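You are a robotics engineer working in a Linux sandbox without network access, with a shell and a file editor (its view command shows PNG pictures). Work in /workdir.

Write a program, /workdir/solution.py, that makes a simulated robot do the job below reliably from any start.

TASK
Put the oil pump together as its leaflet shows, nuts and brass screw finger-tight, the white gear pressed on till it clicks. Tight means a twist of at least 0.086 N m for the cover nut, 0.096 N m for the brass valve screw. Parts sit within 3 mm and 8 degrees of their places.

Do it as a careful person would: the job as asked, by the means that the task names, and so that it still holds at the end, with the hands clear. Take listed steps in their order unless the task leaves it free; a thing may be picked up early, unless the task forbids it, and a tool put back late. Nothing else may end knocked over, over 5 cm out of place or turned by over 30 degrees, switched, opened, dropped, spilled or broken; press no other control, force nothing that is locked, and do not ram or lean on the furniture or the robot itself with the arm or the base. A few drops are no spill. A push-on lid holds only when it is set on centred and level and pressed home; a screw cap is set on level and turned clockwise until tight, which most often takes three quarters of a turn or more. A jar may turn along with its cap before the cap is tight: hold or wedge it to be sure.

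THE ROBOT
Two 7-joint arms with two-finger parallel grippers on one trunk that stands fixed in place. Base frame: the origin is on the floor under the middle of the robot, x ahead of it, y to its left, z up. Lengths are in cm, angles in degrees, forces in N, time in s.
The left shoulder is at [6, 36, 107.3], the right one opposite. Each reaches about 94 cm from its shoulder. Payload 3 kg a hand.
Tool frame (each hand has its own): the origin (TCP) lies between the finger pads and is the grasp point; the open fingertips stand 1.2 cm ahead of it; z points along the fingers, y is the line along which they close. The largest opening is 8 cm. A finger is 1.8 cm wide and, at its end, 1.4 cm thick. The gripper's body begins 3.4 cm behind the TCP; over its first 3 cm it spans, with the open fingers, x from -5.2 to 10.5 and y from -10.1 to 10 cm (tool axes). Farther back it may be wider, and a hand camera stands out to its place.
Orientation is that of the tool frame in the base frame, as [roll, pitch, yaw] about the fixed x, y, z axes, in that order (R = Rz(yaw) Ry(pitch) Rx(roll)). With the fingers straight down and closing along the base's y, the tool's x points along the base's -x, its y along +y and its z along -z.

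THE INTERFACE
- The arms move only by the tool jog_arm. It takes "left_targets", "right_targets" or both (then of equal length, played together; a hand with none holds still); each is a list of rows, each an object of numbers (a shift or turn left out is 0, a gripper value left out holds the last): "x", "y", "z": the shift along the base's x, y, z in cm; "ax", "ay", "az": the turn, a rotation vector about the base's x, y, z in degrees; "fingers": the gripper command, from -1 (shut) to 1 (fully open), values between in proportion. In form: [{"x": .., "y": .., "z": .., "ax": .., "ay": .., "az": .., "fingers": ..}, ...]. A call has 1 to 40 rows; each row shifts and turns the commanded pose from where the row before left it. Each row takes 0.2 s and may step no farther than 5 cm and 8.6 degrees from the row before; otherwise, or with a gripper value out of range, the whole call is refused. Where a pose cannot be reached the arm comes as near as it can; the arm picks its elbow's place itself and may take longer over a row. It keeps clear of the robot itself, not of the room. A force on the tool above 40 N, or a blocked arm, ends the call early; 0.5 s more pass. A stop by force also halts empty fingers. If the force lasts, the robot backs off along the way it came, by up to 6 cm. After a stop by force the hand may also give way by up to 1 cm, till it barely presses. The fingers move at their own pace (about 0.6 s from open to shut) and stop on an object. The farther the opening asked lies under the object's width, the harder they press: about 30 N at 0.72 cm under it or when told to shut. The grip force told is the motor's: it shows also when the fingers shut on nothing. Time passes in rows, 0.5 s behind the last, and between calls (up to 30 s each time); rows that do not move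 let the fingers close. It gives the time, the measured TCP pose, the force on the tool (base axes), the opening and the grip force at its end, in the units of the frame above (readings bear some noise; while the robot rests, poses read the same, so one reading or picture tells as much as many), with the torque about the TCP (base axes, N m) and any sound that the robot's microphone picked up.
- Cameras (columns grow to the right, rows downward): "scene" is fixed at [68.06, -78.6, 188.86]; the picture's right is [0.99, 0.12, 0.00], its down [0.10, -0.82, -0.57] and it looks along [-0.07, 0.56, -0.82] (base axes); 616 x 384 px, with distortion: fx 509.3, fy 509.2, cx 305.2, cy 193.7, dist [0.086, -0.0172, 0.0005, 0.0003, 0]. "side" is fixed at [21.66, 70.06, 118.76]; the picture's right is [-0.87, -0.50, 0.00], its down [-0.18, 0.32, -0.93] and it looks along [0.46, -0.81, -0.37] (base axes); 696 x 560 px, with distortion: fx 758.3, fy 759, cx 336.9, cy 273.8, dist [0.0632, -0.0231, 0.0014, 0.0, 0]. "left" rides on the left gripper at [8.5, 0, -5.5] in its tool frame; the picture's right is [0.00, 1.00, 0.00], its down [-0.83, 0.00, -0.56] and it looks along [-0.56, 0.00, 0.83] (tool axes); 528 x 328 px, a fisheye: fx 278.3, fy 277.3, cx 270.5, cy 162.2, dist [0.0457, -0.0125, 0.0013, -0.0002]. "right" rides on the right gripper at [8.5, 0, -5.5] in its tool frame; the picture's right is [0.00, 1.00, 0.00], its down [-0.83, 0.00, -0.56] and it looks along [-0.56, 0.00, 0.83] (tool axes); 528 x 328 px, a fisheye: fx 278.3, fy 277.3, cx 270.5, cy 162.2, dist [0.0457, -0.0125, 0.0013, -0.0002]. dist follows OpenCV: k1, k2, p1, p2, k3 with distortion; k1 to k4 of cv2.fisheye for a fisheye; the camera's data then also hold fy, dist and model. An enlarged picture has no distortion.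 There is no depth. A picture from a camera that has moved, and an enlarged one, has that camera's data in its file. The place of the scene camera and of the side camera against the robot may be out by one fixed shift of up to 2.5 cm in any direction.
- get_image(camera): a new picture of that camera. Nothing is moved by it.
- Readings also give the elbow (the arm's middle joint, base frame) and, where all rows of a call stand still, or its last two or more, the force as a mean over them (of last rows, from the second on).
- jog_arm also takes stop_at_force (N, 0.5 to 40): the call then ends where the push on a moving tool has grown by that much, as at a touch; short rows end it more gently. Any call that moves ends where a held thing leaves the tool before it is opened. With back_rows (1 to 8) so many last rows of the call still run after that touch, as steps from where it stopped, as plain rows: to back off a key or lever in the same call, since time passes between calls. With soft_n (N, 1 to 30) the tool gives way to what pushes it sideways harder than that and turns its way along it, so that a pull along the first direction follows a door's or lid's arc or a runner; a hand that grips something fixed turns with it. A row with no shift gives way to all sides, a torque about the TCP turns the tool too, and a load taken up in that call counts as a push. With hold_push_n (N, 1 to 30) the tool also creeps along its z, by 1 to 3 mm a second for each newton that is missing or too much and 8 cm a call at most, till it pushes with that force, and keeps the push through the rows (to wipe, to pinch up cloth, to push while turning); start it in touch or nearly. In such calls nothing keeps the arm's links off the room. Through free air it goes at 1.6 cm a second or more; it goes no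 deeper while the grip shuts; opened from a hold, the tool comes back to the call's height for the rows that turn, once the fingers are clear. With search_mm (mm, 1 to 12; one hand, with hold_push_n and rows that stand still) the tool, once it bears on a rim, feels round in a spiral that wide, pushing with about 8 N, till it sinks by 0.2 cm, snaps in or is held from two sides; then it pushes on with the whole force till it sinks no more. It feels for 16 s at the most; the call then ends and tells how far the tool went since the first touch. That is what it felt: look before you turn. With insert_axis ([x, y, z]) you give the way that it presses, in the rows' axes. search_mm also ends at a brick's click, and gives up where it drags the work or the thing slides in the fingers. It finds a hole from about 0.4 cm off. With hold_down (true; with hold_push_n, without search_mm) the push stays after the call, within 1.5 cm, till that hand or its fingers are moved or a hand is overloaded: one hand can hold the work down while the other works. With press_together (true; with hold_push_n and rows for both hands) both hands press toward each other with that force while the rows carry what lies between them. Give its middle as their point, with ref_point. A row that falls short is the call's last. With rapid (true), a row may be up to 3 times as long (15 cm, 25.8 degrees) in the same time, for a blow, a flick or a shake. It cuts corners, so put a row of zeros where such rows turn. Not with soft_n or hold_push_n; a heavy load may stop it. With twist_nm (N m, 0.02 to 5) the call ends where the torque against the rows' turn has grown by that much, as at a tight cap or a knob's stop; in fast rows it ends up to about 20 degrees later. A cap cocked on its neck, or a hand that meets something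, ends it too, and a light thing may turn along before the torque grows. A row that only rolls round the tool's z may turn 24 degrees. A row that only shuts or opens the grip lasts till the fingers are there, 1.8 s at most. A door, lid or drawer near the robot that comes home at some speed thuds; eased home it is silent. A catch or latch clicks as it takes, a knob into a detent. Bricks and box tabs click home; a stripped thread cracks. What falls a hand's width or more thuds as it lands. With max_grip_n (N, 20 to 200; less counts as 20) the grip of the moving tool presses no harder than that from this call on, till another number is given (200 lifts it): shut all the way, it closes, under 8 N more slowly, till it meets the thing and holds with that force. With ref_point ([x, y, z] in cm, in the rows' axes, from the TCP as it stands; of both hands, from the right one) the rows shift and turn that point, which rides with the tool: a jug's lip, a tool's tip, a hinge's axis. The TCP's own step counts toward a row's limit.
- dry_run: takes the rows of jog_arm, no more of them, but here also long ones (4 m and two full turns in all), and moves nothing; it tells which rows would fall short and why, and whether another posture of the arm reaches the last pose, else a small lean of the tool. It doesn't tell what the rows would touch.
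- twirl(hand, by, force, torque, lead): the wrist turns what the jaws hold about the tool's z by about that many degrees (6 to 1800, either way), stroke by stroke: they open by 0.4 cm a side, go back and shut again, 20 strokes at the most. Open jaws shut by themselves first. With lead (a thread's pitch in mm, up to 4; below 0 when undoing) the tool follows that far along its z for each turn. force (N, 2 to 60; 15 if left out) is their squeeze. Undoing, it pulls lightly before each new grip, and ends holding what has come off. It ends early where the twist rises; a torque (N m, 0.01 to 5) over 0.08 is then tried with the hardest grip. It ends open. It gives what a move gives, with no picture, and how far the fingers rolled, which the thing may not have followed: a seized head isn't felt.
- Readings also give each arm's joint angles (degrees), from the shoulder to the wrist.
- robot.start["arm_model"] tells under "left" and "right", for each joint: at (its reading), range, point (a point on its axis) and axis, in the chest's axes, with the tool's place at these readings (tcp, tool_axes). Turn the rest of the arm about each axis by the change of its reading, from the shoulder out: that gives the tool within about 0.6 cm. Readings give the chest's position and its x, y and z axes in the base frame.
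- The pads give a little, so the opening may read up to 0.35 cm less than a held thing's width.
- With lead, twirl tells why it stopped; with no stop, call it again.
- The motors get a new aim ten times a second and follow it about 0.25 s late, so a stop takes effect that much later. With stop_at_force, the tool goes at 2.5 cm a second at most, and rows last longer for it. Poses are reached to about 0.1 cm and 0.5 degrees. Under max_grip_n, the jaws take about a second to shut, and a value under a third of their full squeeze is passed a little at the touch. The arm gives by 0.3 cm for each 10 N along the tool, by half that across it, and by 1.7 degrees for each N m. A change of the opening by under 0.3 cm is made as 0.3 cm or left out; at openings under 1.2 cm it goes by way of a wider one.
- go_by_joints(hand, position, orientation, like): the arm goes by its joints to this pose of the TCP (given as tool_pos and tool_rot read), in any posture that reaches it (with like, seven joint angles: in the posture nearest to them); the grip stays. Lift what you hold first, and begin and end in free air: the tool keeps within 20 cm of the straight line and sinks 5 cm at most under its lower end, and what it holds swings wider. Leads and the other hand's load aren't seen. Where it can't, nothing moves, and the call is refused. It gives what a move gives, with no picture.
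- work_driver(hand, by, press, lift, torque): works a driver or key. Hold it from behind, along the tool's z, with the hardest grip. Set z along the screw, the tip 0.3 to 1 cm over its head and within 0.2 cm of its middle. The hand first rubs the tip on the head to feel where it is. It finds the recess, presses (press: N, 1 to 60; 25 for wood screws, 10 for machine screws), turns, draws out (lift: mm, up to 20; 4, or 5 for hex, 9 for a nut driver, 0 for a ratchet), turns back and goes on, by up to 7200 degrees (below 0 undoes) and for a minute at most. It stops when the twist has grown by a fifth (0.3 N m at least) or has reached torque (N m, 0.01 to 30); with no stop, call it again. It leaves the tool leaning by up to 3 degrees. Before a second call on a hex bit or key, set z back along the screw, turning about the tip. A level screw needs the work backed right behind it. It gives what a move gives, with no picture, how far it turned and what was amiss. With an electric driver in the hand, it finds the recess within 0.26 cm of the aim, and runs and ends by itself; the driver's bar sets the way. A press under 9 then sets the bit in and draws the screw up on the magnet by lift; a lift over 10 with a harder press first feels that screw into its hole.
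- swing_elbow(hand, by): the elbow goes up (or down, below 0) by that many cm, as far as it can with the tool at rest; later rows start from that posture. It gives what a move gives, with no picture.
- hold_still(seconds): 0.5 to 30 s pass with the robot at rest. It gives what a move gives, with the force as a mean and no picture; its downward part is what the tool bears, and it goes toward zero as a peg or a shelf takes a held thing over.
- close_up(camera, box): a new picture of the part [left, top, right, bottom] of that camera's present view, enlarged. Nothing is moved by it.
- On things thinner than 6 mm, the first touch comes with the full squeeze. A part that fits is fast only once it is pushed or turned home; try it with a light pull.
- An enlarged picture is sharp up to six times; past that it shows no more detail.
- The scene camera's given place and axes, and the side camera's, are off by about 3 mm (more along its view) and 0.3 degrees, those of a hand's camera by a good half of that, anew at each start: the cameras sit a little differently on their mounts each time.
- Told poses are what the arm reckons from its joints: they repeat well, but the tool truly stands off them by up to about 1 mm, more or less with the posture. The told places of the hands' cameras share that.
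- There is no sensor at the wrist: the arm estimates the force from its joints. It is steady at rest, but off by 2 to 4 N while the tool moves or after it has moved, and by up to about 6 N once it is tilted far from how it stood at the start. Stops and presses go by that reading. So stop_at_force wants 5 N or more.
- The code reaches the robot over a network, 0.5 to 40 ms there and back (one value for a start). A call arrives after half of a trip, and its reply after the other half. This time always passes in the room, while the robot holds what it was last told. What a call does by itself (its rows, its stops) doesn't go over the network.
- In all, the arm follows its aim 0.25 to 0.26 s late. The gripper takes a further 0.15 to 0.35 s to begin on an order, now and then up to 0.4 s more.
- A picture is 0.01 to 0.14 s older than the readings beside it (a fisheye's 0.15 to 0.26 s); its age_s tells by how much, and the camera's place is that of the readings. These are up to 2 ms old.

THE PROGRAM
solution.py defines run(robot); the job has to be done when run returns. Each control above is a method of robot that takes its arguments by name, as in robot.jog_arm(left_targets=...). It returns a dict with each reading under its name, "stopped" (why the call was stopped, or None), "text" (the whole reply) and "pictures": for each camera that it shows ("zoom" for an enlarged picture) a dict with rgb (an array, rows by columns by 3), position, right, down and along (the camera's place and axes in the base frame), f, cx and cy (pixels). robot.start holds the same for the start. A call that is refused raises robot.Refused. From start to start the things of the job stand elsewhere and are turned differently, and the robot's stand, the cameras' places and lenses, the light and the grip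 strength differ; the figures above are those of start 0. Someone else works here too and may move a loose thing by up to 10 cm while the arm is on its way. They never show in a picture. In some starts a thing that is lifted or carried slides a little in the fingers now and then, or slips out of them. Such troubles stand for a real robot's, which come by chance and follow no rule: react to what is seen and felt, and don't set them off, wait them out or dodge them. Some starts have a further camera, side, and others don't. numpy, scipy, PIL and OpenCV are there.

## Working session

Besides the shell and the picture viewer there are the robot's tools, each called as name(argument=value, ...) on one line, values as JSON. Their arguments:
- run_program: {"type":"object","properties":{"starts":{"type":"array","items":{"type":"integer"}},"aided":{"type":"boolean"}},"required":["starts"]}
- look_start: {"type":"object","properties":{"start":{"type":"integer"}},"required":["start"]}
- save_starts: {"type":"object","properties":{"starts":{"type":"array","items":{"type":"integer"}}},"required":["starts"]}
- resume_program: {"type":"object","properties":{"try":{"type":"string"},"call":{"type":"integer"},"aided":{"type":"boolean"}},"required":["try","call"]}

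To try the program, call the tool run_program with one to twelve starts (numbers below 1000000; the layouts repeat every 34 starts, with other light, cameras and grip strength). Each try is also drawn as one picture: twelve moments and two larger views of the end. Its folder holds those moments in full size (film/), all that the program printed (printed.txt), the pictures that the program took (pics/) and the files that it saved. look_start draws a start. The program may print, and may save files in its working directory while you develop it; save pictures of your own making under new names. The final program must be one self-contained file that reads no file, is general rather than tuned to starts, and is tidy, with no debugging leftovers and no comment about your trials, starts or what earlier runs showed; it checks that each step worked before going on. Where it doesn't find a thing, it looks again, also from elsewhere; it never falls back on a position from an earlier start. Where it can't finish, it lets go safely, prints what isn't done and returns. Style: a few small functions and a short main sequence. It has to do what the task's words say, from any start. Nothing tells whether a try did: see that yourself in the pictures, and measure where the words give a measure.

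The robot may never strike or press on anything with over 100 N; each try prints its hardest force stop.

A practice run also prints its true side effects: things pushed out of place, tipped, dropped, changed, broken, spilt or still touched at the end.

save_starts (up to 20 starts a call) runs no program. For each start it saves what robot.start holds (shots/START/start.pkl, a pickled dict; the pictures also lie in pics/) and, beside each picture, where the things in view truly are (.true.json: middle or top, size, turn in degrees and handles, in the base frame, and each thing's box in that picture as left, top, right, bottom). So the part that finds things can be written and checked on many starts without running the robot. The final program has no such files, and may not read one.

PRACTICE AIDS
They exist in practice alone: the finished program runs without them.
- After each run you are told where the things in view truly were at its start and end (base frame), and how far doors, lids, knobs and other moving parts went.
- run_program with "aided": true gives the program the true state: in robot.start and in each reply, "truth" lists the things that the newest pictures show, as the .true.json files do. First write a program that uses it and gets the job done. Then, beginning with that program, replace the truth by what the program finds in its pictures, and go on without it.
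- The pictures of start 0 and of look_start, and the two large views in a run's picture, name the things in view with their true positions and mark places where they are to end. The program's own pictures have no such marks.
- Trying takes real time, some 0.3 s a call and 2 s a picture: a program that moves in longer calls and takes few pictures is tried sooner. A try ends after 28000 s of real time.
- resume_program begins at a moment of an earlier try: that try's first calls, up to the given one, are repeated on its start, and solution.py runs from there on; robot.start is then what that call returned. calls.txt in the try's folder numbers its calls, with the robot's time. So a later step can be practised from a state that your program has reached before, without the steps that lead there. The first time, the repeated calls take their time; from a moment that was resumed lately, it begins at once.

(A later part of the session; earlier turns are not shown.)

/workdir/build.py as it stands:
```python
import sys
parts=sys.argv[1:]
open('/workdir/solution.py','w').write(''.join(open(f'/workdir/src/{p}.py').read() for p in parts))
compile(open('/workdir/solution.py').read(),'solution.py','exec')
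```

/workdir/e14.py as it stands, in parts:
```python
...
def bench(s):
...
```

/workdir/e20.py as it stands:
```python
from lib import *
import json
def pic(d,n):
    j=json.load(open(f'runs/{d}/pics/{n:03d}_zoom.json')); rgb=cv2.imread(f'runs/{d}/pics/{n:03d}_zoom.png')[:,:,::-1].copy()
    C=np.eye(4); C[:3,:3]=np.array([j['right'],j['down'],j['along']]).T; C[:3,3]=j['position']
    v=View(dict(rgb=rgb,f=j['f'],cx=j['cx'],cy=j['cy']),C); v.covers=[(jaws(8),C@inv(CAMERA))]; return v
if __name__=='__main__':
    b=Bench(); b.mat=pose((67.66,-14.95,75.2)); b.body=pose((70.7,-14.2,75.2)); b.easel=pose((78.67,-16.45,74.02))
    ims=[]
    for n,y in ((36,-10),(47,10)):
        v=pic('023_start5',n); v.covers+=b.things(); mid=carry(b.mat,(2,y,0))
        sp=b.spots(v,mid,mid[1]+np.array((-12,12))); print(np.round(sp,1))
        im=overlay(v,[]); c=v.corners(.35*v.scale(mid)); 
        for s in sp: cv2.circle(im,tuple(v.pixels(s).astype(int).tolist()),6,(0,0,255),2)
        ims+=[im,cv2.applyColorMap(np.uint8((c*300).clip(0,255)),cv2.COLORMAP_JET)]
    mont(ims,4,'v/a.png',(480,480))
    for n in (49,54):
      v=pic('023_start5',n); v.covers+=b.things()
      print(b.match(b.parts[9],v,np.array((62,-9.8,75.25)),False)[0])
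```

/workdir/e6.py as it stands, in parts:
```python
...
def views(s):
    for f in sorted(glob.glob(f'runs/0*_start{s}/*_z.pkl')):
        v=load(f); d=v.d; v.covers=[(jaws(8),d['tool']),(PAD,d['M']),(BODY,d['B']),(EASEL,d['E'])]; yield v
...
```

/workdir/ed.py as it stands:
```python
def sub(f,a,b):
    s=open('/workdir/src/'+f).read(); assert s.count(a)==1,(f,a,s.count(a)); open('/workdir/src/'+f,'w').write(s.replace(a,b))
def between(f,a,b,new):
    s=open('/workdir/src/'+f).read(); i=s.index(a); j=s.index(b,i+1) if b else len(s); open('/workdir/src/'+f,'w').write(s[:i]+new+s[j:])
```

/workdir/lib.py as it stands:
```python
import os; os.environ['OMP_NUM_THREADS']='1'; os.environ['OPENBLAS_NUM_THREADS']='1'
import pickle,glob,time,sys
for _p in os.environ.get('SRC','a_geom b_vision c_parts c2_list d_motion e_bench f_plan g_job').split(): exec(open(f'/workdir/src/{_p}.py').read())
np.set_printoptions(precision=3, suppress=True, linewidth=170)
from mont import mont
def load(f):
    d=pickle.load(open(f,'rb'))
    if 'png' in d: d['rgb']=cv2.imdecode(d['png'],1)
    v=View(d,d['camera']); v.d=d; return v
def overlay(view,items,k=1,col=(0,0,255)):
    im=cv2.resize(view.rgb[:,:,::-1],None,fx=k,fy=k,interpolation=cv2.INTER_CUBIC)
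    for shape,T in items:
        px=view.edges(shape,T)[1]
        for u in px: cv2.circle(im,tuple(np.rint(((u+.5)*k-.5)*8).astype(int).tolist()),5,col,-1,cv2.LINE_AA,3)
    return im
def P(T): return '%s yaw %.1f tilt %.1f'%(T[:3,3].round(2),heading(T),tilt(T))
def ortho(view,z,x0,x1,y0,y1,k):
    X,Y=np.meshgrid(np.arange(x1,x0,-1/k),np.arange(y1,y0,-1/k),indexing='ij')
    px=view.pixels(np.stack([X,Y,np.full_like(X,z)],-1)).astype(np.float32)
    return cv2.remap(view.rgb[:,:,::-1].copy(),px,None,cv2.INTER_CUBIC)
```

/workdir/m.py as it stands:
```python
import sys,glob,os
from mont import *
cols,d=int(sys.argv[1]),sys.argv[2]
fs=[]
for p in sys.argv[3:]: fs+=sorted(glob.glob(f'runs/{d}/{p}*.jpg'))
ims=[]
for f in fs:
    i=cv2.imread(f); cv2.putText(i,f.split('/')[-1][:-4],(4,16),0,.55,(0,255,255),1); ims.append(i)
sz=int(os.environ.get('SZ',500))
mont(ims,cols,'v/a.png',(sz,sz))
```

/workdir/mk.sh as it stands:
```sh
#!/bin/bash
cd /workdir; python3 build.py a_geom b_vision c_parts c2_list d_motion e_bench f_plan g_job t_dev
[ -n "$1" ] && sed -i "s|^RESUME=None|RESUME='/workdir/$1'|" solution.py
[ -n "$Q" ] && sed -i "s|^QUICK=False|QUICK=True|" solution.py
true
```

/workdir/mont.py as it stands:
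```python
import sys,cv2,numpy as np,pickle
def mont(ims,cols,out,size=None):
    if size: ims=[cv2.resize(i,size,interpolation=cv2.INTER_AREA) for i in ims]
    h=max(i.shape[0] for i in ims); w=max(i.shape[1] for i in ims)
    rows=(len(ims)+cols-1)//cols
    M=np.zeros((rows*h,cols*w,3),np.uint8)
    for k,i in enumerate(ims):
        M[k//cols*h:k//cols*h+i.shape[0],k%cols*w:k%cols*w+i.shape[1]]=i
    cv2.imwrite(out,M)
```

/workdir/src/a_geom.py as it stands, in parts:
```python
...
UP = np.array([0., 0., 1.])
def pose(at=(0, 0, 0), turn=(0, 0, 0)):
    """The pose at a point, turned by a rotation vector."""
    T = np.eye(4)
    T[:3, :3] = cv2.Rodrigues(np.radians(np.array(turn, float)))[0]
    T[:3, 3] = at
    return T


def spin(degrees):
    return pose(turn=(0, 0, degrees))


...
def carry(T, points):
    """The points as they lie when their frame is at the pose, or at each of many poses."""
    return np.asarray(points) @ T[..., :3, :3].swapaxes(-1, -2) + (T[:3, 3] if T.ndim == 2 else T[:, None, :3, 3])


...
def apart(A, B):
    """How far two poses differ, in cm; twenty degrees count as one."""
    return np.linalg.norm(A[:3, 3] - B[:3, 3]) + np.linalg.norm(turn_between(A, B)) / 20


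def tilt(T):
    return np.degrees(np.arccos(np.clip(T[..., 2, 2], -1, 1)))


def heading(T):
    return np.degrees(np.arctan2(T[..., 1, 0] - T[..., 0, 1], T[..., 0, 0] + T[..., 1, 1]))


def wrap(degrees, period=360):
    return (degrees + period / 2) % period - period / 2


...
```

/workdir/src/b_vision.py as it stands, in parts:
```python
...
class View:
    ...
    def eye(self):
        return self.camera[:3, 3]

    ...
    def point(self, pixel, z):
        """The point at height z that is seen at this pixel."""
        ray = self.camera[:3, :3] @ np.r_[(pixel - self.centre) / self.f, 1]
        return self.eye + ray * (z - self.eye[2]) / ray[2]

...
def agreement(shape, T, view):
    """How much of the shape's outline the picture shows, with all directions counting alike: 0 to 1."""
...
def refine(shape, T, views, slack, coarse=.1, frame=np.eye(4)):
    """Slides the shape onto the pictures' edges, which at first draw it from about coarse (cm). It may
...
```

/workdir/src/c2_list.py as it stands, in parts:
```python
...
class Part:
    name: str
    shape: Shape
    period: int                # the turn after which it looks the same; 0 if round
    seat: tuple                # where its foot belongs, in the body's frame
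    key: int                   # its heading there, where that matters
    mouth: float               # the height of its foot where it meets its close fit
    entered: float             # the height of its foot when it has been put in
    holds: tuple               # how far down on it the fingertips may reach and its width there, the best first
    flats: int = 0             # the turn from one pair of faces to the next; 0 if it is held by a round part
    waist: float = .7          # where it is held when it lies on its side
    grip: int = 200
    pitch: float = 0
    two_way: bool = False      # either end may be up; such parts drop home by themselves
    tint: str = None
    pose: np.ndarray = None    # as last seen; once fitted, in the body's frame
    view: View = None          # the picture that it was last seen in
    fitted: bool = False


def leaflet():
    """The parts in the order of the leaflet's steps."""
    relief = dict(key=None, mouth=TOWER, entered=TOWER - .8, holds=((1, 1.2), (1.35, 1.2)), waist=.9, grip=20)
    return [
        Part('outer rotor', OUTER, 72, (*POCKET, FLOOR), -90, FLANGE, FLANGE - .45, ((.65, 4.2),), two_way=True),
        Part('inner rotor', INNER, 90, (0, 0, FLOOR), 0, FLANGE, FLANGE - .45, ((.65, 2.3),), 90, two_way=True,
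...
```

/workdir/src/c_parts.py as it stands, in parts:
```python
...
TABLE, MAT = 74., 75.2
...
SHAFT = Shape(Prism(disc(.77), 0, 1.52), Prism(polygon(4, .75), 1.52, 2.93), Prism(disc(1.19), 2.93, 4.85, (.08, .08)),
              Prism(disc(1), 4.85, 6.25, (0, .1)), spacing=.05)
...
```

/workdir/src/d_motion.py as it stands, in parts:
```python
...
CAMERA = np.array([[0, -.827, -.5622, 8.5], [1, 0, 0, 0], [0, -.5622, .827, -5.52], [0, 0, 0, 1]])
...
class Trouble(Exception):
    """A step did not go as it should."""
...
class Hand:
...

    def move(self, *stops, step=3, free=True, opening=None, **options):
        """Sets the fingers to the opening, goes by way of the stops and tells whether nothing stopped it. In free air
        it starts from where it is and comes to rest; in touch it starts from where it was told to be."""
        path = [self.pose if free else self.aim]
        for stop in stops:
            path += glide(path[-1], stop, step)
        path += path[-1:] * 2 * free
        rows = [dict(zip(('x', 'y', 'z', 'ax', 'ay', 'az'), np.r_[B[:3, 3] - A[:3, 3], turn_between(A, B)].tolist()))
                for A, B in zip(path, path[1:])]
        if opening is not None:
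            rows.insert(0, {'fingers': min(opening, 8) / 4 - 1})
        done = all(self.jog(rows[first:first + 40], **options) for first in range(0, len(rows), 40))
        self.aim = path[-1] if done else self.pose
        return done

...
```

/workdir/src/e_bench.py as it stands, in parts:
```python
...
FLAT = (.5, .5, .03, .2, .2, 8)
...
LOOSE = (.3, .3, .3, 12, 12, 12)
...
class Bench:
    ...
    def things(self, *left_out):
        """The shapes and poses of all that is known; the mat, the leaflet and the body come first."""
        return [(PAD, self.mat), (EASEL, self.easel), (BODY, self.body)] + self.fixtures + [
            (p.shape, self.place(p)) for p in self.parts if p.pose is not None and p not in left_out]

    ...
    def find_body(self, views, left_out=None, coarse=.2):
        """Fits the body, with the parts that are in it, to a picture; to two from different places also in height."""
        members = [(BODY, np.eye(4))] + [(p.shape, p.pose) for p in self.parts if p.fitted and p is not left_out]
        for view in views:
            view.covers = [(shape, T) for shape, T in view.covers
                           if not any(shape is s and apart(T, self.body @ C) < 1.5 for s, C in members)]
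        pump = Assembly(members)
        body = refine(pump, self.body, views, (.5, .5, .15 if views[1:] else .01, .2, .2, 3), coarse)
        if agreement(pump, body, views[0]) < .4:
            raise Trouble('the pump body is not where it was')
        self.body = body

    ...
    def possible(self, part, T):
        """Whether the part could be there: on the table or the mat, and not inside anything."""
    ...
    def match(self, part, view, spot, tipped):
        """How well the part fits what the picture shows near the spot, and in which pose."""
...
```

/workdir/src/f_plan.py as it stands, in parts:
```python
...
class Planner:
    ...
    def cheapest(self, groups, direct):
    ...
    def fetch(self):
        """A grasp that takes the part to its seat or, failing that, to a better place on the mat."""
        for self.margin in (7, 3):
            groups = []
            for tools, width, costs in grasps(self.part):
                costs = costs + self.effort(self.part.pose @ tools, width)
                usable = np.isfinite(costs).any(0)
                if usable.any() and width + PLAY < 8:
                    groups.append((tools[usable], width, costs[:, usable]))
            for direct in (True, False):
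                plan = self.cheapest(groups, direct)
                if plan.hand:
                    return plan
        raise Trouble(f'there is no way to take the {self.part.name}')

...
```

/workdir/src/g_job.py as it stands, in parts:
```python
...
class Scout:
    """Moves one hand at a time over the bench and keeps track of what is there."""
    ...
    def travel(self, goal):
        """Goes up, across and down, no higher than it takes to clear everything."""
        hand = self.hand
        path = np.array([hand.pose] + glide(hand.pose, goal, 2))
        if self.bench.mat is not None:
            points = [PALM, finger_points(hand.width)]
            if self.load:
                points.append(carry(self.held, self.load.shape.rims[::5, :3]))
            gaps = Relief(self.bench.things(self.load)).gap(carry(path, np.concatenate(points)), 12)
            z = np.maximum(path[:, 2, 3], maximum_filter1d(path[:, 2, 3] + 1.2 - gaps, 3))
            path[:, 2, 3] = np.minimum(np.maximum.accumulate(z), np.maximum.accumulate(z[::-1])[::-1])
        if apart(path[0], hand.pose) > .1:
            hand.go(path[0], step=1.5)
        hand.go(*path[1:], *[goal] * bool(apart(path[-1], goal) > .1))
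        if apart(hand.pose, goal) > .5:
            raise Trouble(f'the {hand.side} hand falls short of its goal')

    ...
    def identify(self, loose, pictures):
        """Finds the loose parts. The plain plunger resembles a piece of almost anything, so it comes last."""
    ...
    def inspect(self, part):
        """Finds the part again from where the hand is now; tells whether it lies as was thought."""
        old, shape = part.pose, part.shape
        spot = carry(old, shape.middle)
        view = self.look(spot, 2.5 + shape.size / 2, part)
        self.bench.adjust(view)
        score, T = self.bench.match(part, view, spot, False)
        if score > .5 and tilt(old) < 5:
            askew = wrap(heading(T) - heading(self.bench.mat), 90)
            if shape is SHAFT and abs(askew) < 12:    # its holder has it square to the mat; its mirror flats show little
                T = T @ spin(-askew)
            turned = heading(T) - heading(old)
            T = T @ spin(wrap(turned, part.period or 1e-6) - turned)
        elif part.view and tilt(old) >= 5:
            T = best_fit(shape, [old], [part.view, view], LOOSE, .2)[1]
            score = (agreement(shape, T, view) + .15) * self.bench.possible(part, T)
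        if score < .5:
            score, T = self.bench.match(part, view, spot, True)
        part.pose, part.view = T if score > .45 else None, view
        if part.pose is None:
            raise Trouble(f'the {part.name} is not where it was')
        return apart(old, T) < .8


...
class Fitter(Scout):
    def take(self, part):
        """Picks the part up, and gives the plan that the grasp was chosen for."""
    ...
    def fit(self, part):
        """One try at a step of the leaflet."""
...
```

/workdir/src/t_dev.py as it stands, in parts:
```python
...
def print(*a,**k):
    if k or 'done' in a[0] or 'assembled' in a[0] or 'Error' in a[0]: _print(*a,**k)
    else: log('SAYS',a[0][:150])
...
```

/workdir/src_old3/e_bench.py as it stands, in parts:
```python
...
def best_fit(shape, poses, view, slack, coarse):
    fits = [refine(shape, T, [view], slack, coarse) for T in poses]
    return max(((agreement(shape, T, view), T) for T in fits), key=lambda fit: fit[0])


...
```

```bash
cd /workdir && awk '{n=substr($1,2)+0} n>=95&&n<=165' runs/025_start7/log.txt | grep -v "watch\|adjust" | sed -E 's/ +/ /g; s/ r[0-9]+ / /' | cut -c1-170; awk '{n=substr($1,2)+0} n>=219&&n<=256' runs/025_start0/log.txt | grep -v "watch\|adjust" | sed -E 's/ +/ /g; s/ r[0-9]+ / /' | cut -c1-170;  SZ=400 python3 m.py 4 025_start7 009[6-9]_*inspect 010[0-5]_*grasp 011[0-9]_*inspect 012[0-9]_*inspect 012[0-9]_*grasp 013[5-9]_*inspect
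```

```text
#95 t123 measure 3.57 h54 > 2.58 h54 True 0.55 body [-0.01 0.02 -0. ] -0.2
#95 t123 ==== step 1 inner rotor tries 0
#95 t123 plan 57.6 left STAGE t85 w2.8 [88.62 17.15 76.13] y-137 l23 > [71.61 1.03 77.56] y-135 l15 margin 7
#99 t139 inspect inner rotor [89.23 17.48 75.23] h-93.4 t90.5 [-0.071 0.027 0.13 ] True 0.52
#105 t148 grasped w 2.16 two-view [-0.035 -0.062 -0.118] 0.70
#108 t157 lower 1.50 short -0.13 foot [-8.66 15.73 1.12] h-101.5 t85.2 [-0.6, -1.0, -0.2]
#109 t159 set down [72.05 1.47 76.44] h-102.1 t85.0
#109 t159 plan 25.7 right direct w2.8 [70.9 0.2 76.85] y45 l35 > [ 80.48 -14.09 79.65] y147 l50 margin 7
#113 t175 inspect inner rotor [72.18 1.41 76.35] h-90.8 t89.5 [ 0.015 -0.079 -0.003] True 0.72
#113 t175 plan 13.5 left STAGE t5 w2.3 [70.79 0.04 77.1 ] y-136 l50 > [70.88 0.69 77.31] y0 l35 margin 7
#117 t194 inspect inner rotor [71.03 0.51 76.4 ] h94.3 t92.3 [-1.149 -0.894 0.056] False 0.51
#117 t194 plan 18.7 right STAGE t180 w2.8 [71.05 0.53 77.11] y44 l43 > [ 71.58 -41.02 76.61] y-90 l45 margin 7
#121 t214 inspect inner rotor [71.16 0.42 76.4 ] h89.0 t90.3 [ 0.13 -0.09 -0.004] True 0.73
#121 t214 plan 19.4 right STAGE t170 w2.8 [71.36 0.61 77.01] y44 l35 > [ 71.48 -40.75 76.61] y-90 l45 margin 7
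#124 t220 inspect inner rotor [71.19 0.43 76.39] h89.3 t90.2 [ 0.023 0.009 -0.006] True 0.70
#130 t228 grasped w 2.19 two-view [ 0.008 0.035 -0.011] 0.68
#133 t238 lower 1.50 short 0.22 foot [ -9.01 -25.76 1.75] h-45.3 t169.7 [-1.4, 0.0, 3.5]
#134 t241 set down [ 71.48 -40.09 76.77] h-45.2 t170.0
#134 t241 plan 3.5 right direct w2.3 [ 71.65 -40.13 77. ] y-1 l0 > [ 80.77 -14.28 79.61] y45 l0 margin 7
#137 t246 inspect inner rotor [ 71.68 -40.4 75.19] h-40.9 t0.1 [ 0.03 -0.277 -0.006] True 0.75
#143 t255 grasped w 2.19 two-view [-0.031 -0.011 0.042] 0.74
#153 t269 lower 0.70 short -0.07 foot [-0.05 0.01 3.48] h0.3 t0.2 [-0.7, -1.7, -1.4]
#155 t272 measure 3.57 h0 > 2.59 h0 True 0.54 body [-0. 0.03 0.03] -0.1
#155 t272 ==== step 2 shaft tries 0
#155 t272 plan 12.9 right direct w1.0 [81.3 11.25 81.61] y20 l40 > [ 80.08 -14.52 82.8 ] y20 l40 margin 7
#158 t277 inspect shaft [82.03 11.5 75.24] h130.0 t0.2 [ 0.039 -0.005 0.033] False 0.53
#158 t277 plan 12.7 right direct w1.0 [81.41 11.12 81.64] y30 l40 > [ 80.05 -14.14 82.8 ] y-10 l40 margin 7
#161 t280 inspect shaft [81.98 11.36 75.24] h147.8 t0.2 [-0.049 -0.136 0.008] False 0.57
#161 t280 plan 13.0 right direct w1.0 [81.42 10.92 81.65] y38 l40 > [ 80.08 -14.01 82.8 ] y-20 l40 margin 7
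#164 t284 inspect shaft [82.05 11.38 75.21] h-180.0 t0.1 [ 0.072 0.018 -0.038] False 0.54
#164 t284 plan 12.9 right direct w1.0 [81.35 11.14 81.61] y20 l40 > [ 80.08 -14.52 82.8 ] y20 l40 margin 7
#219 t322 measure 5.59 h-130 > 5.58 h-128 True 0.35 body [-0.02 -0.02 -0.02] -0.5
#219 t322 ==== step 5 cover nut tries 0
#219 t322 plan 51.2 right STAGE t90 w1.7 [ 83.62 -35.8 75.85] y151 l12 > [ 72.86 -24.04 77.11] y-0 l15 margin 7
#222 t330 inspect cover nut [ 83.23 -35.44 75.01] h34.4 t101.6 [-0.055 -0.057 0.105] True 0.59
#228 t339 grasped w 1.48 two-view [ 0.01 -0.023 0.049] 0.63
#230 t348 ! jog_arm [73.0, -24.14, 77.34] [-0.6, -0.3, 1.4] ['stopped in row 14 (right hand): ']
#231 t349 lower 1.50 short 0.09 foot [ -2.28 -19.93 0.9 ] h-131.7 t90.2 [-0.9, -0.6, 3.7]
#232 t351 set down [ 73.14 -24.04 76.05] h-132.1 t90.0
#232 t351 plan 22.6 right STAGE t20 w1.7 [ 72.24 -24.12 76.83] y0 l35 > [ 72.44 -24.41 76.68] y-90 l35 margin 7
#235 t356 inspect cover nut [ 73.14 -24.19 76.07] h161.2 t92.1 [-0.161 -0.078 -0.155] False 0.69
#235 t356 plan 22.9 right STAGE t20 w1.7 [ 72.17 -24.26 76.79] y4 l27 > [ 72.65 -21.58 76.62] y-90 l45 margin 7
#238 t363 inspect cover nut [ 73.08 -24.18 76.09] h161.1 t92.0 [-0.055 0.012 0.025] True 0.65
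#244 t371 grasped w 1.47 two-view [ 0.042 -0.027 -0.026] 0.75
#246 t380 ! jog_arm [72.76, -21.61, 76.78] [0.1, 0.0, 0.8] ['stopped in row 15 (right hand): ']
#247 t381 ! jog_arm [72.77, -21.61, 76.78] [0.0, 0.0, 0.5] ['stopped in row 5 (right hand): ']
#247 t381 lower 1.50 short 0.26 foot [ -2.85 -17.03 0.36] h67.9 t20.0 [0.0, 0.0, 0.5]
#248 t384 set down [ 72.65 -21.19 75.48] h67.0 t20.0
#248 t384 plan 7.7 right direct w1.3 [ 72.66 -20.97 76.75] y-23 l5 > [79.26 -4.25 81.71] y19 l5 margin 7
#251 t389 inspect cover nut [ 72.82 -21.13 75.28] h67.4 t0.1 [ 0.065 -0.126 0.081] True 0.71
#256 t396 grasped w 1.24 two-view [-0.023 0.019 0.03 ] 0.71
```

View /workdir/v/a.png

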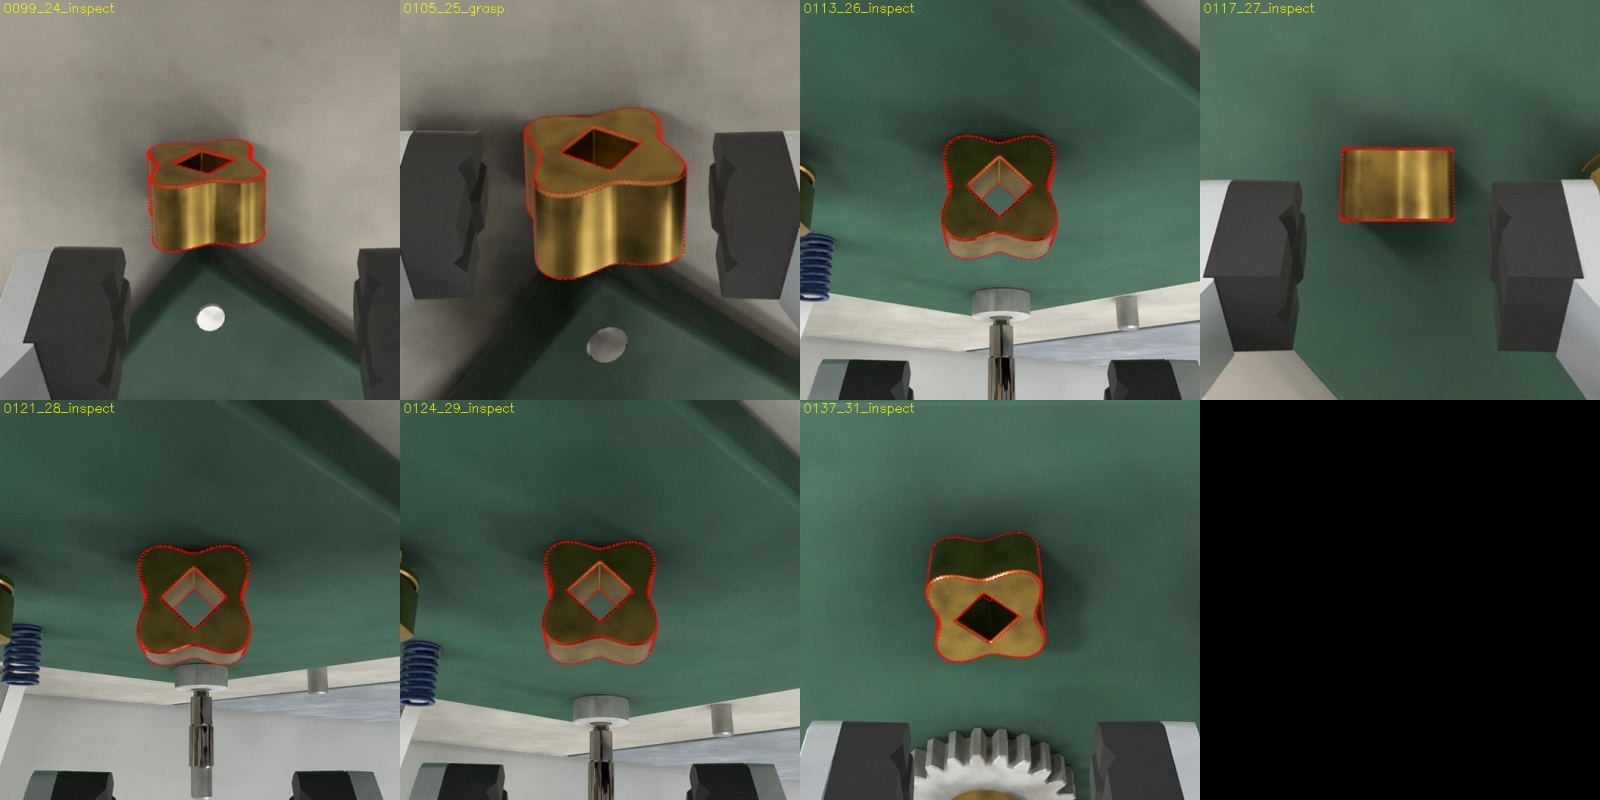

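```bash
cd /workdir && python3 - <<'E'
from ed import *
between('g_job.py',"        score, T = self.bench.match(part, view, spot, False)\n        if score > .5 and tilt(old)","        if part.pose is None:\n            raise Trouble(f'the {part.name} is not where it was')","""        fits = [self.bench.match(part, view, spot, False)]
        if part.view:
            T = best_fit(shape, [old], [part.view, view], LOOSE if tilt(old) > 5 else FLAT, .2)[1]
            fits.append(((agreement(shape, T, view) + .15) * self.bench.possible(part, T), T))
        if max(score for score, _ in fits) < .5:
            fits.append(self.bench.match(part, view, spot, True))
        score, T = max(fits, key=lambda fit: fit[0])
        if score > .45 and shape is SHAFT and abs(askew := wrap(heading(T) - heading(self.bench.mat), 90)) < 12:
            T = T @ spin(-askew)    # its holder has it square to the mat; its mirror flats show little
        part.pose, part.view = part.alike(T, old) if score > .45 else None, view
""")
sub('g_job.py',"        return apart(old, T) < .8\n","        return apart(old, part.pose) < .8\n")
sub('c2_list.py',"""    fitted: bool = False
""","""    fitted: bool = False

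    def alike(self, T, near):
        \"\"\"Of all poses in which the part looks as it does in T, the one nearest to another.\"\"\"
        flips = [np.eye(4)] + [pose(2 * self.shape.middle[2] * UP, (180, 0, 0))] * self.two_way
        return min((T @ flip @ spin(a) for flip in flips for a in range(0, 360, self.period or 2)),
                   key=lambda C: apart(C, near))
""")
sub('g_job.py',"""        if apart(hand.pose, goal) > .5:
""","""        hand.raise_elbow()
        if apart(hand.pose, goal) > .5:
""")
sub('d_motion.py',"""    def move(self, *stops,""","""    def raise_elbow(self):
        \"\"\"Keeps the elbow from drifting round, move by move, till a joint is at its end.\"\"\"
        if abs(self.reply[f'{self.side}_joint angles'][2]) > 22:
            self.take(self.robot.swing_elbow(hand=self.side, by=20))
            self.aim = self.pose

    def move(self, *stops,""")
sub('e_bench.py',"""        if agreement(pump, body, views[0]) < .4:
""","""        body = refine(pump, body, views[:1], (.1, .1, .03, .2, .2, 1), .08)
        if agreement(pump, body, views[0]) < .4:
""")
sub('f_plan.py',"""            for direct in (True, False):
                plan = self.cheapest(groups, direct)
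                if plan.hand:
                    return plan
""","""            plan = self.cheapest(groups, True)
            if not plan.hand or (plan.cost > 15 and tilt(self.part.pose) > 35):
                plan = min(plan, self.cheapest(groups, False), key=lambda plan: plan.cost)
            if plan.hand:
                return plan
""")
E
cat >> e26.py <<'E'
T=refine(pump,T,[v],(.1,.1,.03,.2,.2,1),.08); print(P(T),agreement(pump,T,v),agreement(pump,T,w))
E
python3 e26.py | tail -2; grep -h "watch held" runs/025_start18/log.txt | cut -c1-200 | tail -4; grep "end (base" -r runs/025_start18/*.txt | head -1 | cut -c1-100
```

```text
[ 80.67 -14.26  75.27] yaw -0.1 tilt 0.1 0.3424529935808764 0.57847680078145
[ 80.75 -14.17  75.33] yaw 0.0 tilt 0.1 0.6127754471626566 0.28918876406324956
#271 t461 r632    watch held [-0.002 -0.007 -0.001] [0.2 0.8 0.1] 0.62 body [ 80.67 -14.29  75.24] h0.0 t0.0 [-0.072 -0.02   0.019] 0.62
#345 t579 r865    watch held [0.012 0.039 0.008] [0.2 0.8 0.1] 0.67 body [ 80.71 -14.2   75.23] h-0.1 t0.1 [-0.044  0.034  0.016] 0.60
#347 t582 r867    watch held [-0.001 -0.001  0.001] [ 0.1  0.  -0.1] 0.65 body [ 80.72 -14.23  75.25] h-0.3 t0.1 [ 0.007 -0.029  0.015] 0.53
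#349 t584 r869    watch held [ 0.    -0.003 -0.   ] [ 0.  -0.1  0.1] 0.64 body [ 80.71 -14.21  75.23] h-0.1 t0.2 [-0.003  0.024 -0.013] 0.52
```

```bash
cd /workdir && Q=1 ./mk.sh
```

```text
(no output)
```

run_program(starts=[18,23,24,29,30,31])

```text
start 18: the program ran to its end; ended at 1426 s after 758 calls; force stops 0; side effects: none; picture: runs/027_start18/film.png
truly, at the start (base frame, cm): outer rotor middle [80.5, 20.1, 74.7], turned -94.0 degrees; inner rotor middle [89.1, 13.3, 74.7], turned -14.0 degrees; pump shaft middle [82.0, 11.5, 78.3], turned -90.0 degrees; pump cover middle [70.9, -49.0, 75.5], turned 55.0 degrees; relief plunger middle [75.7, 20.1, 74.9], turned -93.0 degrees; blue relief spring middle [75.7, 2.5, 76.1], turned 45.0 degrees; cover nut middle [79.2, -29.1, 75.7], turned 80.0 degrees; cover nut middle [65.9, -7.2, 74.5], turned -60.0 degrees; white drive gear middle [84.3, -43.2, 75.9], turned -37.0 degrees; brass valve screw middle [72.5, 9.3, 76.1], turned 133.0 degrees
truly, at the end (base frame, cm): outer rotor middle [80.7, -13.9, 78.5], turned -18.0 degrees; inner rotor middle [80.7, -14.2, 78.5], turned -1.0 degrees; pump shaft middle [80.7, -14.2, 79.5], turned -93.0 degrees; pump cover middle [70.9, -49.0, 75.5], turned 55.0 degrees; relief plunger middle [75.7, 20.1, 74.9], turned -93.0 degrees; blue relief spring middle [75.7, 2.5, 76.1], turned 45.0 degrees; cover nut middle [79.2, -29.1, 75.7], turned 80.0 degrees; cover nut middle [65.9, -7.2, 74.5], turned -60.0 degrees; white drive gear middle [84.3, -43.2, 75.9], turned -37.0 degrees; brass valve screw middle [72.5, 9.3, 76.1], turned 133.0 degrees; bucket tappet middle [53.7, -72.5, 75.1], turned -90.0 degrees; bucket tappet middle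 [59.5, -72.5, 75.1], turned -90.0 degrees
Not done: shaft, cover, cover nut, cover nut, drive gear, relief plunger, relief spring, valve screw

start 23: the program ran to its end; ended at 634 s after 389 calls; force stops 0; side effects: none; picture: runs/027_start23/film.png
truly, at the start (base frame, cm): outer rotor middle [80.4, 16.1, 74.7], turned 163.0 degrees; inner rotor middle [55.7, -4.9, 75.1], turned -103.0 degrees; pump shaft middle [72.0, 16.5, 78.3], turned -90.0 degrees; pump cover middle [64.8, -32.5, 76.0], turned 139.0 degrees; relief plunger middle [62.8, 22.4, 74.9], turned -25.0 degrees; blue relief spring middle [55.8, 7.2, 74.9], turned 139.0 degrees; cover nut middle [71.6, -23.8, 75.7], turned -170.0 degrees; cover nut middle [75.2, -33.9, 75.7], turned 3.0 degrees; white drive gear middle [61.7, -44.5, 74.7], turned -62.0 degrees; brass valve screw middle [67.8, 1.2, 76.1], turned 139.0 degrees; oil pump body middle [70.7, -10.0, 78.2], turned -90.0 degrees; oil pump leaflet middle [88.1, -10.0, 87.3], turned -90.0 degrees
truly, at the end (base frame, cm): outer rotor middle [70.6, -9.0, 78.5], turned 125.0 degrees; inner rotor middle [70.7, -9.2, 78.5], turned 90.0 degrees; pump shaft middle [70.6, -9.2, 79.5], turned -89.0 degrees; pump cover middle [70.7, -9.3, 80.0], turned 90.0 degrees; relief plunger middle [70.6, -14.2, 77.5], turned -4.0 degrees; blue relief spring middle [70.6, -14.2, 79.3], turned 88.0 degrees; cover nut middle [67.0, -9.2, 81.3], turned 79.0 degrees; cover nut middle [74.2, -9.2, 81.3], turned -161.0 degrees; white drive gear middle [70.6, -9.2, 81.9], turned -120.0 degrees; brass valve screw middle [70.6, -14.2, 81.8], turned -70.0 degrees; bucket tappet middle [43.7, -67.5, 75.1], turned -90.0 degrees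; bucket tappet middle [49.5, -67.5, 75.1], turned -90.0 degrees; red exhaust camshaft middle [56.8, -71.5, 77.4], turned -90.0 degrees; blue inlet camshaft middle [65.2, -71.5, 77.4], turned -90.0 degrees
The oil pump is assembled.

start 24: the program did not end by itself; ended at 39 s after 73 calls; force stops 0; side effects: none; picture: runs/027_start24/film.png
truly, at the start (base frame, cm): outer rotor middle [60.8, 11.1, 75.9], turned -114.0 degrees; inner rotor middle [56.0, -3.7, 75.9], turned 166.0 degrees; pump shaft middle [67.0, 21.5, 78.3], turned -90.0 degrees; pump cover middle [62.7, -18.1, 76.0], turned -105.0 degrees; relief plunger middle [72.6, 27.1, 74.6], turned 163.0 degrees; blue relief spring middle [56.5, 16.8, 76.1], turned -67.0 degrees; cover nut middle [68.5, -27.8, 75.7], turned 103.0 degrees; cover nut middle [50.8, -16.5, 74.5], turned 6.0 degrees; white drive gear middle [55.9, -38.5, 75.3], turned -175.0 degrees; brass valve screw middle [69.9, 8.5, 76.1], turned 13.0 degrees; oil pump body middle [65.7, -5.0, 78.2], turned -90.0 degrees; oil pump leaflet middle [83.1, -5.0, 87.3], turned -90.0 degrees
truly, at the end (base frame, cm): outer rotor middle [60.8, 11.1, 75.9], turned -114.0 degrees; inner rotor middle [56.0, -3.7, 75.9], turned 166.0 degrees; pump shaft middle [67.0, 21.5, 78.3], turned -90.0 degrees; pump cover middle [62.7, -18.1, 76.0], turned -105.0 degrees; relief plunger middle [72.6, 27.1, 74.6], turned 163.0 degrees; blue relief spring middle [56.5, 16.8, 76.1], turned -67.0 degrees; cover nut middle [68.5, -27.8, 75.7], turned 103.0 degrees; cover nut middle [50.8, -16.5, 74.5], turned 6.0 degrees; white drive gear middle [55.9, -38.5, 75.3], turned -175.0 degrees; brass valve screw middle [69.9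, 8.5, 76.1], turned 13.0 degrees; bucket tappet middle [44.5, -62.5, 75.1], turned -90.0 degrees; bucket tappet middle [38.7, -62.5, 75.1], turned -90.0 degrees; oil pump body middle [65.7, -5.0, 78.2], turned -90.0 degrees; red exhaust camshaft middle [51.8, -66.5, 77.4], turned -90.0 degrees; blue inlet camshaft middle [60.2, -66.5, 77.4], turned -90.0 degrees; oil pump leaflet middle [83.1, -5.0, 87.3], turned -90.0 degrees

start 29: the program ran to its end; ended at 541 s after 340 calls; force stops 0; side effects: none; picture: runs/027_start29/film.png
truly, at the start (base frame, cm): outer rotor middle [66.8, 18.8, 75.6], turned 24.0 degrees; inner rotor middle [73.5, 10.2, 75.9], turned -142.0 degrees; pump shaft middle [82.0, 16.5, 78.3], turned -90.0 degrees; pump cover middle [82.0, -38.8, 76.0], turned -154.0 degrees; relief plunger middle [77.0, 3.8, 76.1], turned -16.0 degrees; blue relief spring middle [80.0, -23.6, 76.1], turned 25.0 degrees; cover nut middle [72.1, -18.2, 75.7], turned -41.0 degrees; cover nut middle [68.0, -5.6, 75.7], turned 4.0 degrees; white drive gear middle [71.3, -28.1, 75.9], turned -73.0 degrees; brass valve screw middle [75.8, -22.0, 76.1], turned 176.0 degrees; oil pump body middle [80.7, -10.0, 78.2], turned -90.0 degrees
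truly, at the end (base frame, cm): outer rotor middle [80.7, -9.1, 78.5], turned 53.0 degrees; inner rotor middle [80.8, -9.3, 78.5], turned -91.0 degrees; pump shaft middle [80.8, -9.2, 79.5], turned -91.0 degrees; pump cover middle [80.8, -9.2, 80.0], turned -91.0 degrees; relief plunger middle [80.7, -14.3, 77.5], turned 27.0 degrees; blue relief spring middle [80.6, -14.3, 79.3], turned 53.0 degrees; cover nut middle [77.1, -9.2, 81.3], turned 139.0 degrees; cover nut middle [84.3, -9.3, 81.3], turned 150.0 degrees; white drive gear middle [80.8, -9.2, 81.9], turned -76.0 degrees; brass valve screw middle [80.7, -14.3, 81.8], turned 45.0 degrees; bucket tappet middle [53.7, -67.5, 75.1], turned -90.0 degrees; bucket tappet middle [59.5, -67.5, 75.1], turned -90.0 degrees; red exhaust camshaft middle [66.8, -71.5, 77.4], turned -90.0 degrees
The oil pump is assembled.

start 30: the program did not end by itself; ended at 45 s after 76 calls; force stops 0; side effects: none; picture: runs/027_start30/film.png
truly, at the start (base frame, cm): outer rotor middle [75.0, 25.1, 75.9], turned -132.0 degrees; inner rotor middle [82.5, 17.1, 75.9], turned 151.0 degrees; pump shaft middle [82.0, 26.5, 78.3], turned -90.0 degrees; pump cover middle [69.0, -1.9, 76.0], turned 23.0 degrees; relief plunger middle [80.7, 21.7, 76.1], turned -80.0 degrees; blue relief spring middle [78.7, 11.1, 76.1], turned 154.0 degrees; cover nut middle [75.7, -16.2, 75.7], turned -168.0 degrees; cover nut middle [65.7, -14.6, 74.7], turned 87.0 degrees; white drive gear middle [70.3, -24.1, 75.9], turned -165.0 degrees; brass valve screw middle [85.9, 35.7, 74.9], turned 62.0 degrees; oil pump body middle [80.7, 0.0, 78.2], turned -90.0 degrees; oil pump leaflet middle [98.1, 0.0, 87.3],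 turned -90.0 degrees
truly, at the end (base frame, cm): outer rotor middle [75.0, 25.1, 75.9], turned -132.0 degrees; inner rotor middle [82.5, 17.1, 75.9], turned 151.0 degrees; pump shaft middle [82.0, 26.5, 78.3], turned -90.0 degrees; pump cover middle [69.0, -1.9, 76.0], turned 23.0 degrees; relief plunger middle [80.7, 21.7, 76.1], turned -80.0 degrees; blue relief spring middle [78.7, 11.1, 76.1], turned 154.0 degrees; cover nut middle [75.7, -16.2, 75.7], turned -168.0 degrees; cover nut middle [65.7, -14.6, 74.7], turned 87.0 degrees; white drive gear middle [70.3, -24.1, 75.9], turned -165.0 degrees; brass valve screw middle [85.9, 35.7, 74.9], turned 62.0 degrees; bucket tappet middle [53.7, -57.5, 75.1], turned -90.0 degrees; oil pump body middle [80.7, 0.0, 78.2], turned -90.0 degrees; bucket tappet middle [59.5, -57.5, 75.1], turned -90.0 degrees; oil pump leaflet middle [98.1, 0.0, 87.3], turned -90.0 degrees; red exhaust camshaft middle [66.8, -61.5, 77.4], turned -90.0 degrees

start 31: the program did not end by itself; ended at 41 s after 83 calls; force stops 0; side effects: none; picture: runs/027_start31/film.png
truly, at the start (base frame, cm): outer rotor middle [64.1, 28.4, 74.7], turned 51.0 degrees; inner rotor middle [61.7, -13.3, 75.9], turned -83.0 degrees; pump shaft middle [72.0, 21.5, 78.3], turned -90.0 degrees; pump cover middle [69.7, -24.0, 76.0], turned -2.0 degrees; relief plunger middle [56.7, 4.0, 74.9], turned -57.0 degrees; blue relief spring middle [70.4, 17.4, 76.1], turned -58.0 degrees; cover nut middle [69.8, -33.2, 75.7], turned 154.0 degrees; cover nut middle [55.5, -1.0, 74.7], turned 110.0 degrees; white drive gear middle [61.4, -24.3, 75.9], turned 109.0 degrees; brass valve screw middle [66.0, 8.7, 76.1], turned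 -139.0 degrees; oil pump body middle [70.7, -5.0, 78.2], turned -90.0 degrees; oil pump leaflet middle [88.7, -4.2, 87.3], turned -90.0 degrees
truly, at the end (base frame, cm): outer rotor middle [64.1, 28.4, 74.7], turned 51.0 degrees; inner rotor middle [61.7, -13.3, 75.9], turned -83.0 degrees; pump shaft middle [72.0, 21.5, 78.3], turned -90.0 degrees; pump cover middle [69.7, -24.0, 76.0], turned -2.0 degrees; relief plunger middle [56.7, 4.0, 74.9], turned -57.0 degrees; blue relief spring middle [70.4, 17.4, 76.1], turned -58.0 degrees; cover nut middle [69.8, -33.2, 75.7], turned 154.0 degrees; cover nut middle [55.5, -1.0, 74.7], turned 110.0 degrees; white drive gear middle [61.4, -24.3, 75.9], turned 109.0 degrees; brass valve screw middle [66.0, 8.7, 76.1], turned -139.0 degrees; bucket tappet middle [43.7, -62.5, 75.1], turned -90.0 degrees; bucket tappet middle [49.5, -62.5, 75.1], turned -90.0 degrees; oil pump body middle [70.7, -5.0, 78.2], turned -90.0 degrees; red exhaust camshaft middle [56.8, -66.5, 77.4], turned -90.0 degrees; oil pump leaflet middle [88.7, -4.2, 87.3], turned -90.0 degrees; blue inlet camshaft middle [65.2, -66.5, 77.4], turned -90.0 degrees
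```

```bash
cd /workdir; for s in 24 30 31; do echo == $s; ls runs/027_start$s | grep -v "jpg\|pkl"; tail -3 runs/027_start$s/log.txt | cut -c1-200; tail -12 runs/027_start$s/printed.txt; tail -2 runs/027_start$s/calls.txt; done; free -m; dmesg 2>/dev/null | tail -3
```

```text
== 24
calls.txt
film
film.png
log.txt
moves.txt
pics
printed.txt
solution.py
#17 t17 r10    adjust [62.47 -4.88 75.19] h0.0 t0.1 [73.57 -5.12 74.01] h-0.1 t0.1
#18 t17 r11   overview [65.74 -4.18 75.18] h0.1 t0.3
#18 t17 r11   survey
72 38.9 s close_up
73 38.9 s close_up
== 30
calls.txt
film
film.png
log.txt
moves.txt
pics
printed.txt
solution.py
#18 t20 r11    adjust [77.5  -0.07 75.19] h-0.1 t0.0 [88.4  -0.22 73.99] h0.8 t0.0
#19 t20 r11   overview [80.79  0.81 75.2 ] h0.0 t0.5
#19 t20 r11   survey
75 45.2 s close_up
76 45.3 s close_up
== 31
calls.txt
film
film.png
log.txt
moves.txt
pics
printed.txt
solution.py
#18 t18 r10    adjust [67.4  -4.94 75.19] h0.1 t0.1 [78.83 -4.33 74.01] h0.8 t0.1
#19 t18 r11   overview [70.68 -4.16 75.2 ] h0.1 t0.6
#19 t18 r11   survey
82 41.2 s close_up
83 41.2 s close_up
               total        used        free      shared  buff/cache   available
Mem:            3984         363        3245          13         603        3620
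Swap:              0           0           0
```

```bash
cd /workdir && cat /sys/fs/cgroup/memory.max /sys/fs/cgroup/memory.events /sys/fs/cgroup/memory.peak 2>/dev/null; cat > e28.py <<'E'
"""offline survey replay: python3 e28.py DIR first last  (uses log for mat/body/easel)"""
from e20 import *
import re,resource
D=sys.argv[1]
log=open(f'runs/{D}/log.txt').read()
def parse(s):
    return [pose(np.array(m[0].split(),float),(0,0,float(m[1]))) for m in re.findall(r'\[([-0-9. ]+)\] h([-0-9.]+) t',s)]
b=Bench()
b.mat,b.body,b.easel=parse([l for l in log.split('\n') if 'locate True' in l][0])
adj=[l for l in log.split('survey')[0].split('\n') if 'adjust' in l]
if adj: b.mat,b.easel=parse(adj[0])
b.body=parse([l for l in log.split('\n') if 'overview' in l][0])[0]
mounts={}
for m in re.findall(r'mount (\w+) \[(.*?)\] \[(.*?)\]',log):
    R=pose((0,0,0),np.array(m[2].split(),float)); R[:3,3]=np.array(m[1].split(),float); mounts[m[0]]=R@CAMERA
ns=sorted(int(f.split('/')[-1].split('_')[0]) for f in glob.glob(f'runs/{D}/pics/*_zoom.json'))
pictures=[]; scans=0
for n in ns[7:]:
    v=pic(D,n)
    if v.rgb.shape[1]/v.f>.85:
        scans+=1
        if scans>4: break
        continue
    if not scans: continue
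    v.covers+=b.things(); pictures.append((v,v.point(np.array(v.rgb.shape[1::-1])/2,MAT+.05)))
print(len(pictures),pictures[0][0].rgb.shape,resource.getrusage(0).ru_maxrss//1000,'MB')
s=Scout.__new__(Scout); s.bench=b
def second(part,T,v):
    sc=agreement(part.shape,T,v); print('  second',part.name,P(T),'%.2f'%sc); return sc,T,v
s.second_look=second
t=time.time()
s.identify(sorted(b.parts,key=lambda p:-p.shape.size),pictures)
for p in b.parts: print(p.name,p.pose is not None and (carry(p.pose,p.shape.middle).round(1),round(tilt(p.pose))))
print(time.time()-t,resource.getrusage(0).ru_maxrss//1000,'MB')
if len(sys.argv)>2: mont([v.rgb[:,:,::-1] for v,_ in pictures],10,'v/a.png',(160,160))
E
python3 e28.py 027_start24 1
```

```text
42 (528, 528, 3) 412 MB
  second drive gear [ 55.97 -38.21  74.6 ] yaw -24.4 tilt 14.7 0.76
  second relief plunger [72.44 26.37 74.61] yaw 72.5 tilt 89.9 0.66
outer rotor (array([60.9, 11.2, 75.9]), 0)
inner rotor (array([56. , -3.6, 75.9]), 0)
shaft (array([67.1, 21.6, 78.3]), 0)
cover (array([ 62.8, -17.9,  75.9]), 0)
cover nut (array([ 50.9, -16.4,  74.6]), 0)
cover nut (array([ 68.4, -27.7,  75.8]), 0)
drive gear (array([ 56. , -38.4,  75.3]), 15)
relief plunger (array([72.7, 27.2, 74.6]), 90)
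relief spring (array([56.7, 16.9, 76.1]), 0)
valve screw (array([70. ,  8.6, 76.2]), 0)
151.34085869789124 948 MB
```

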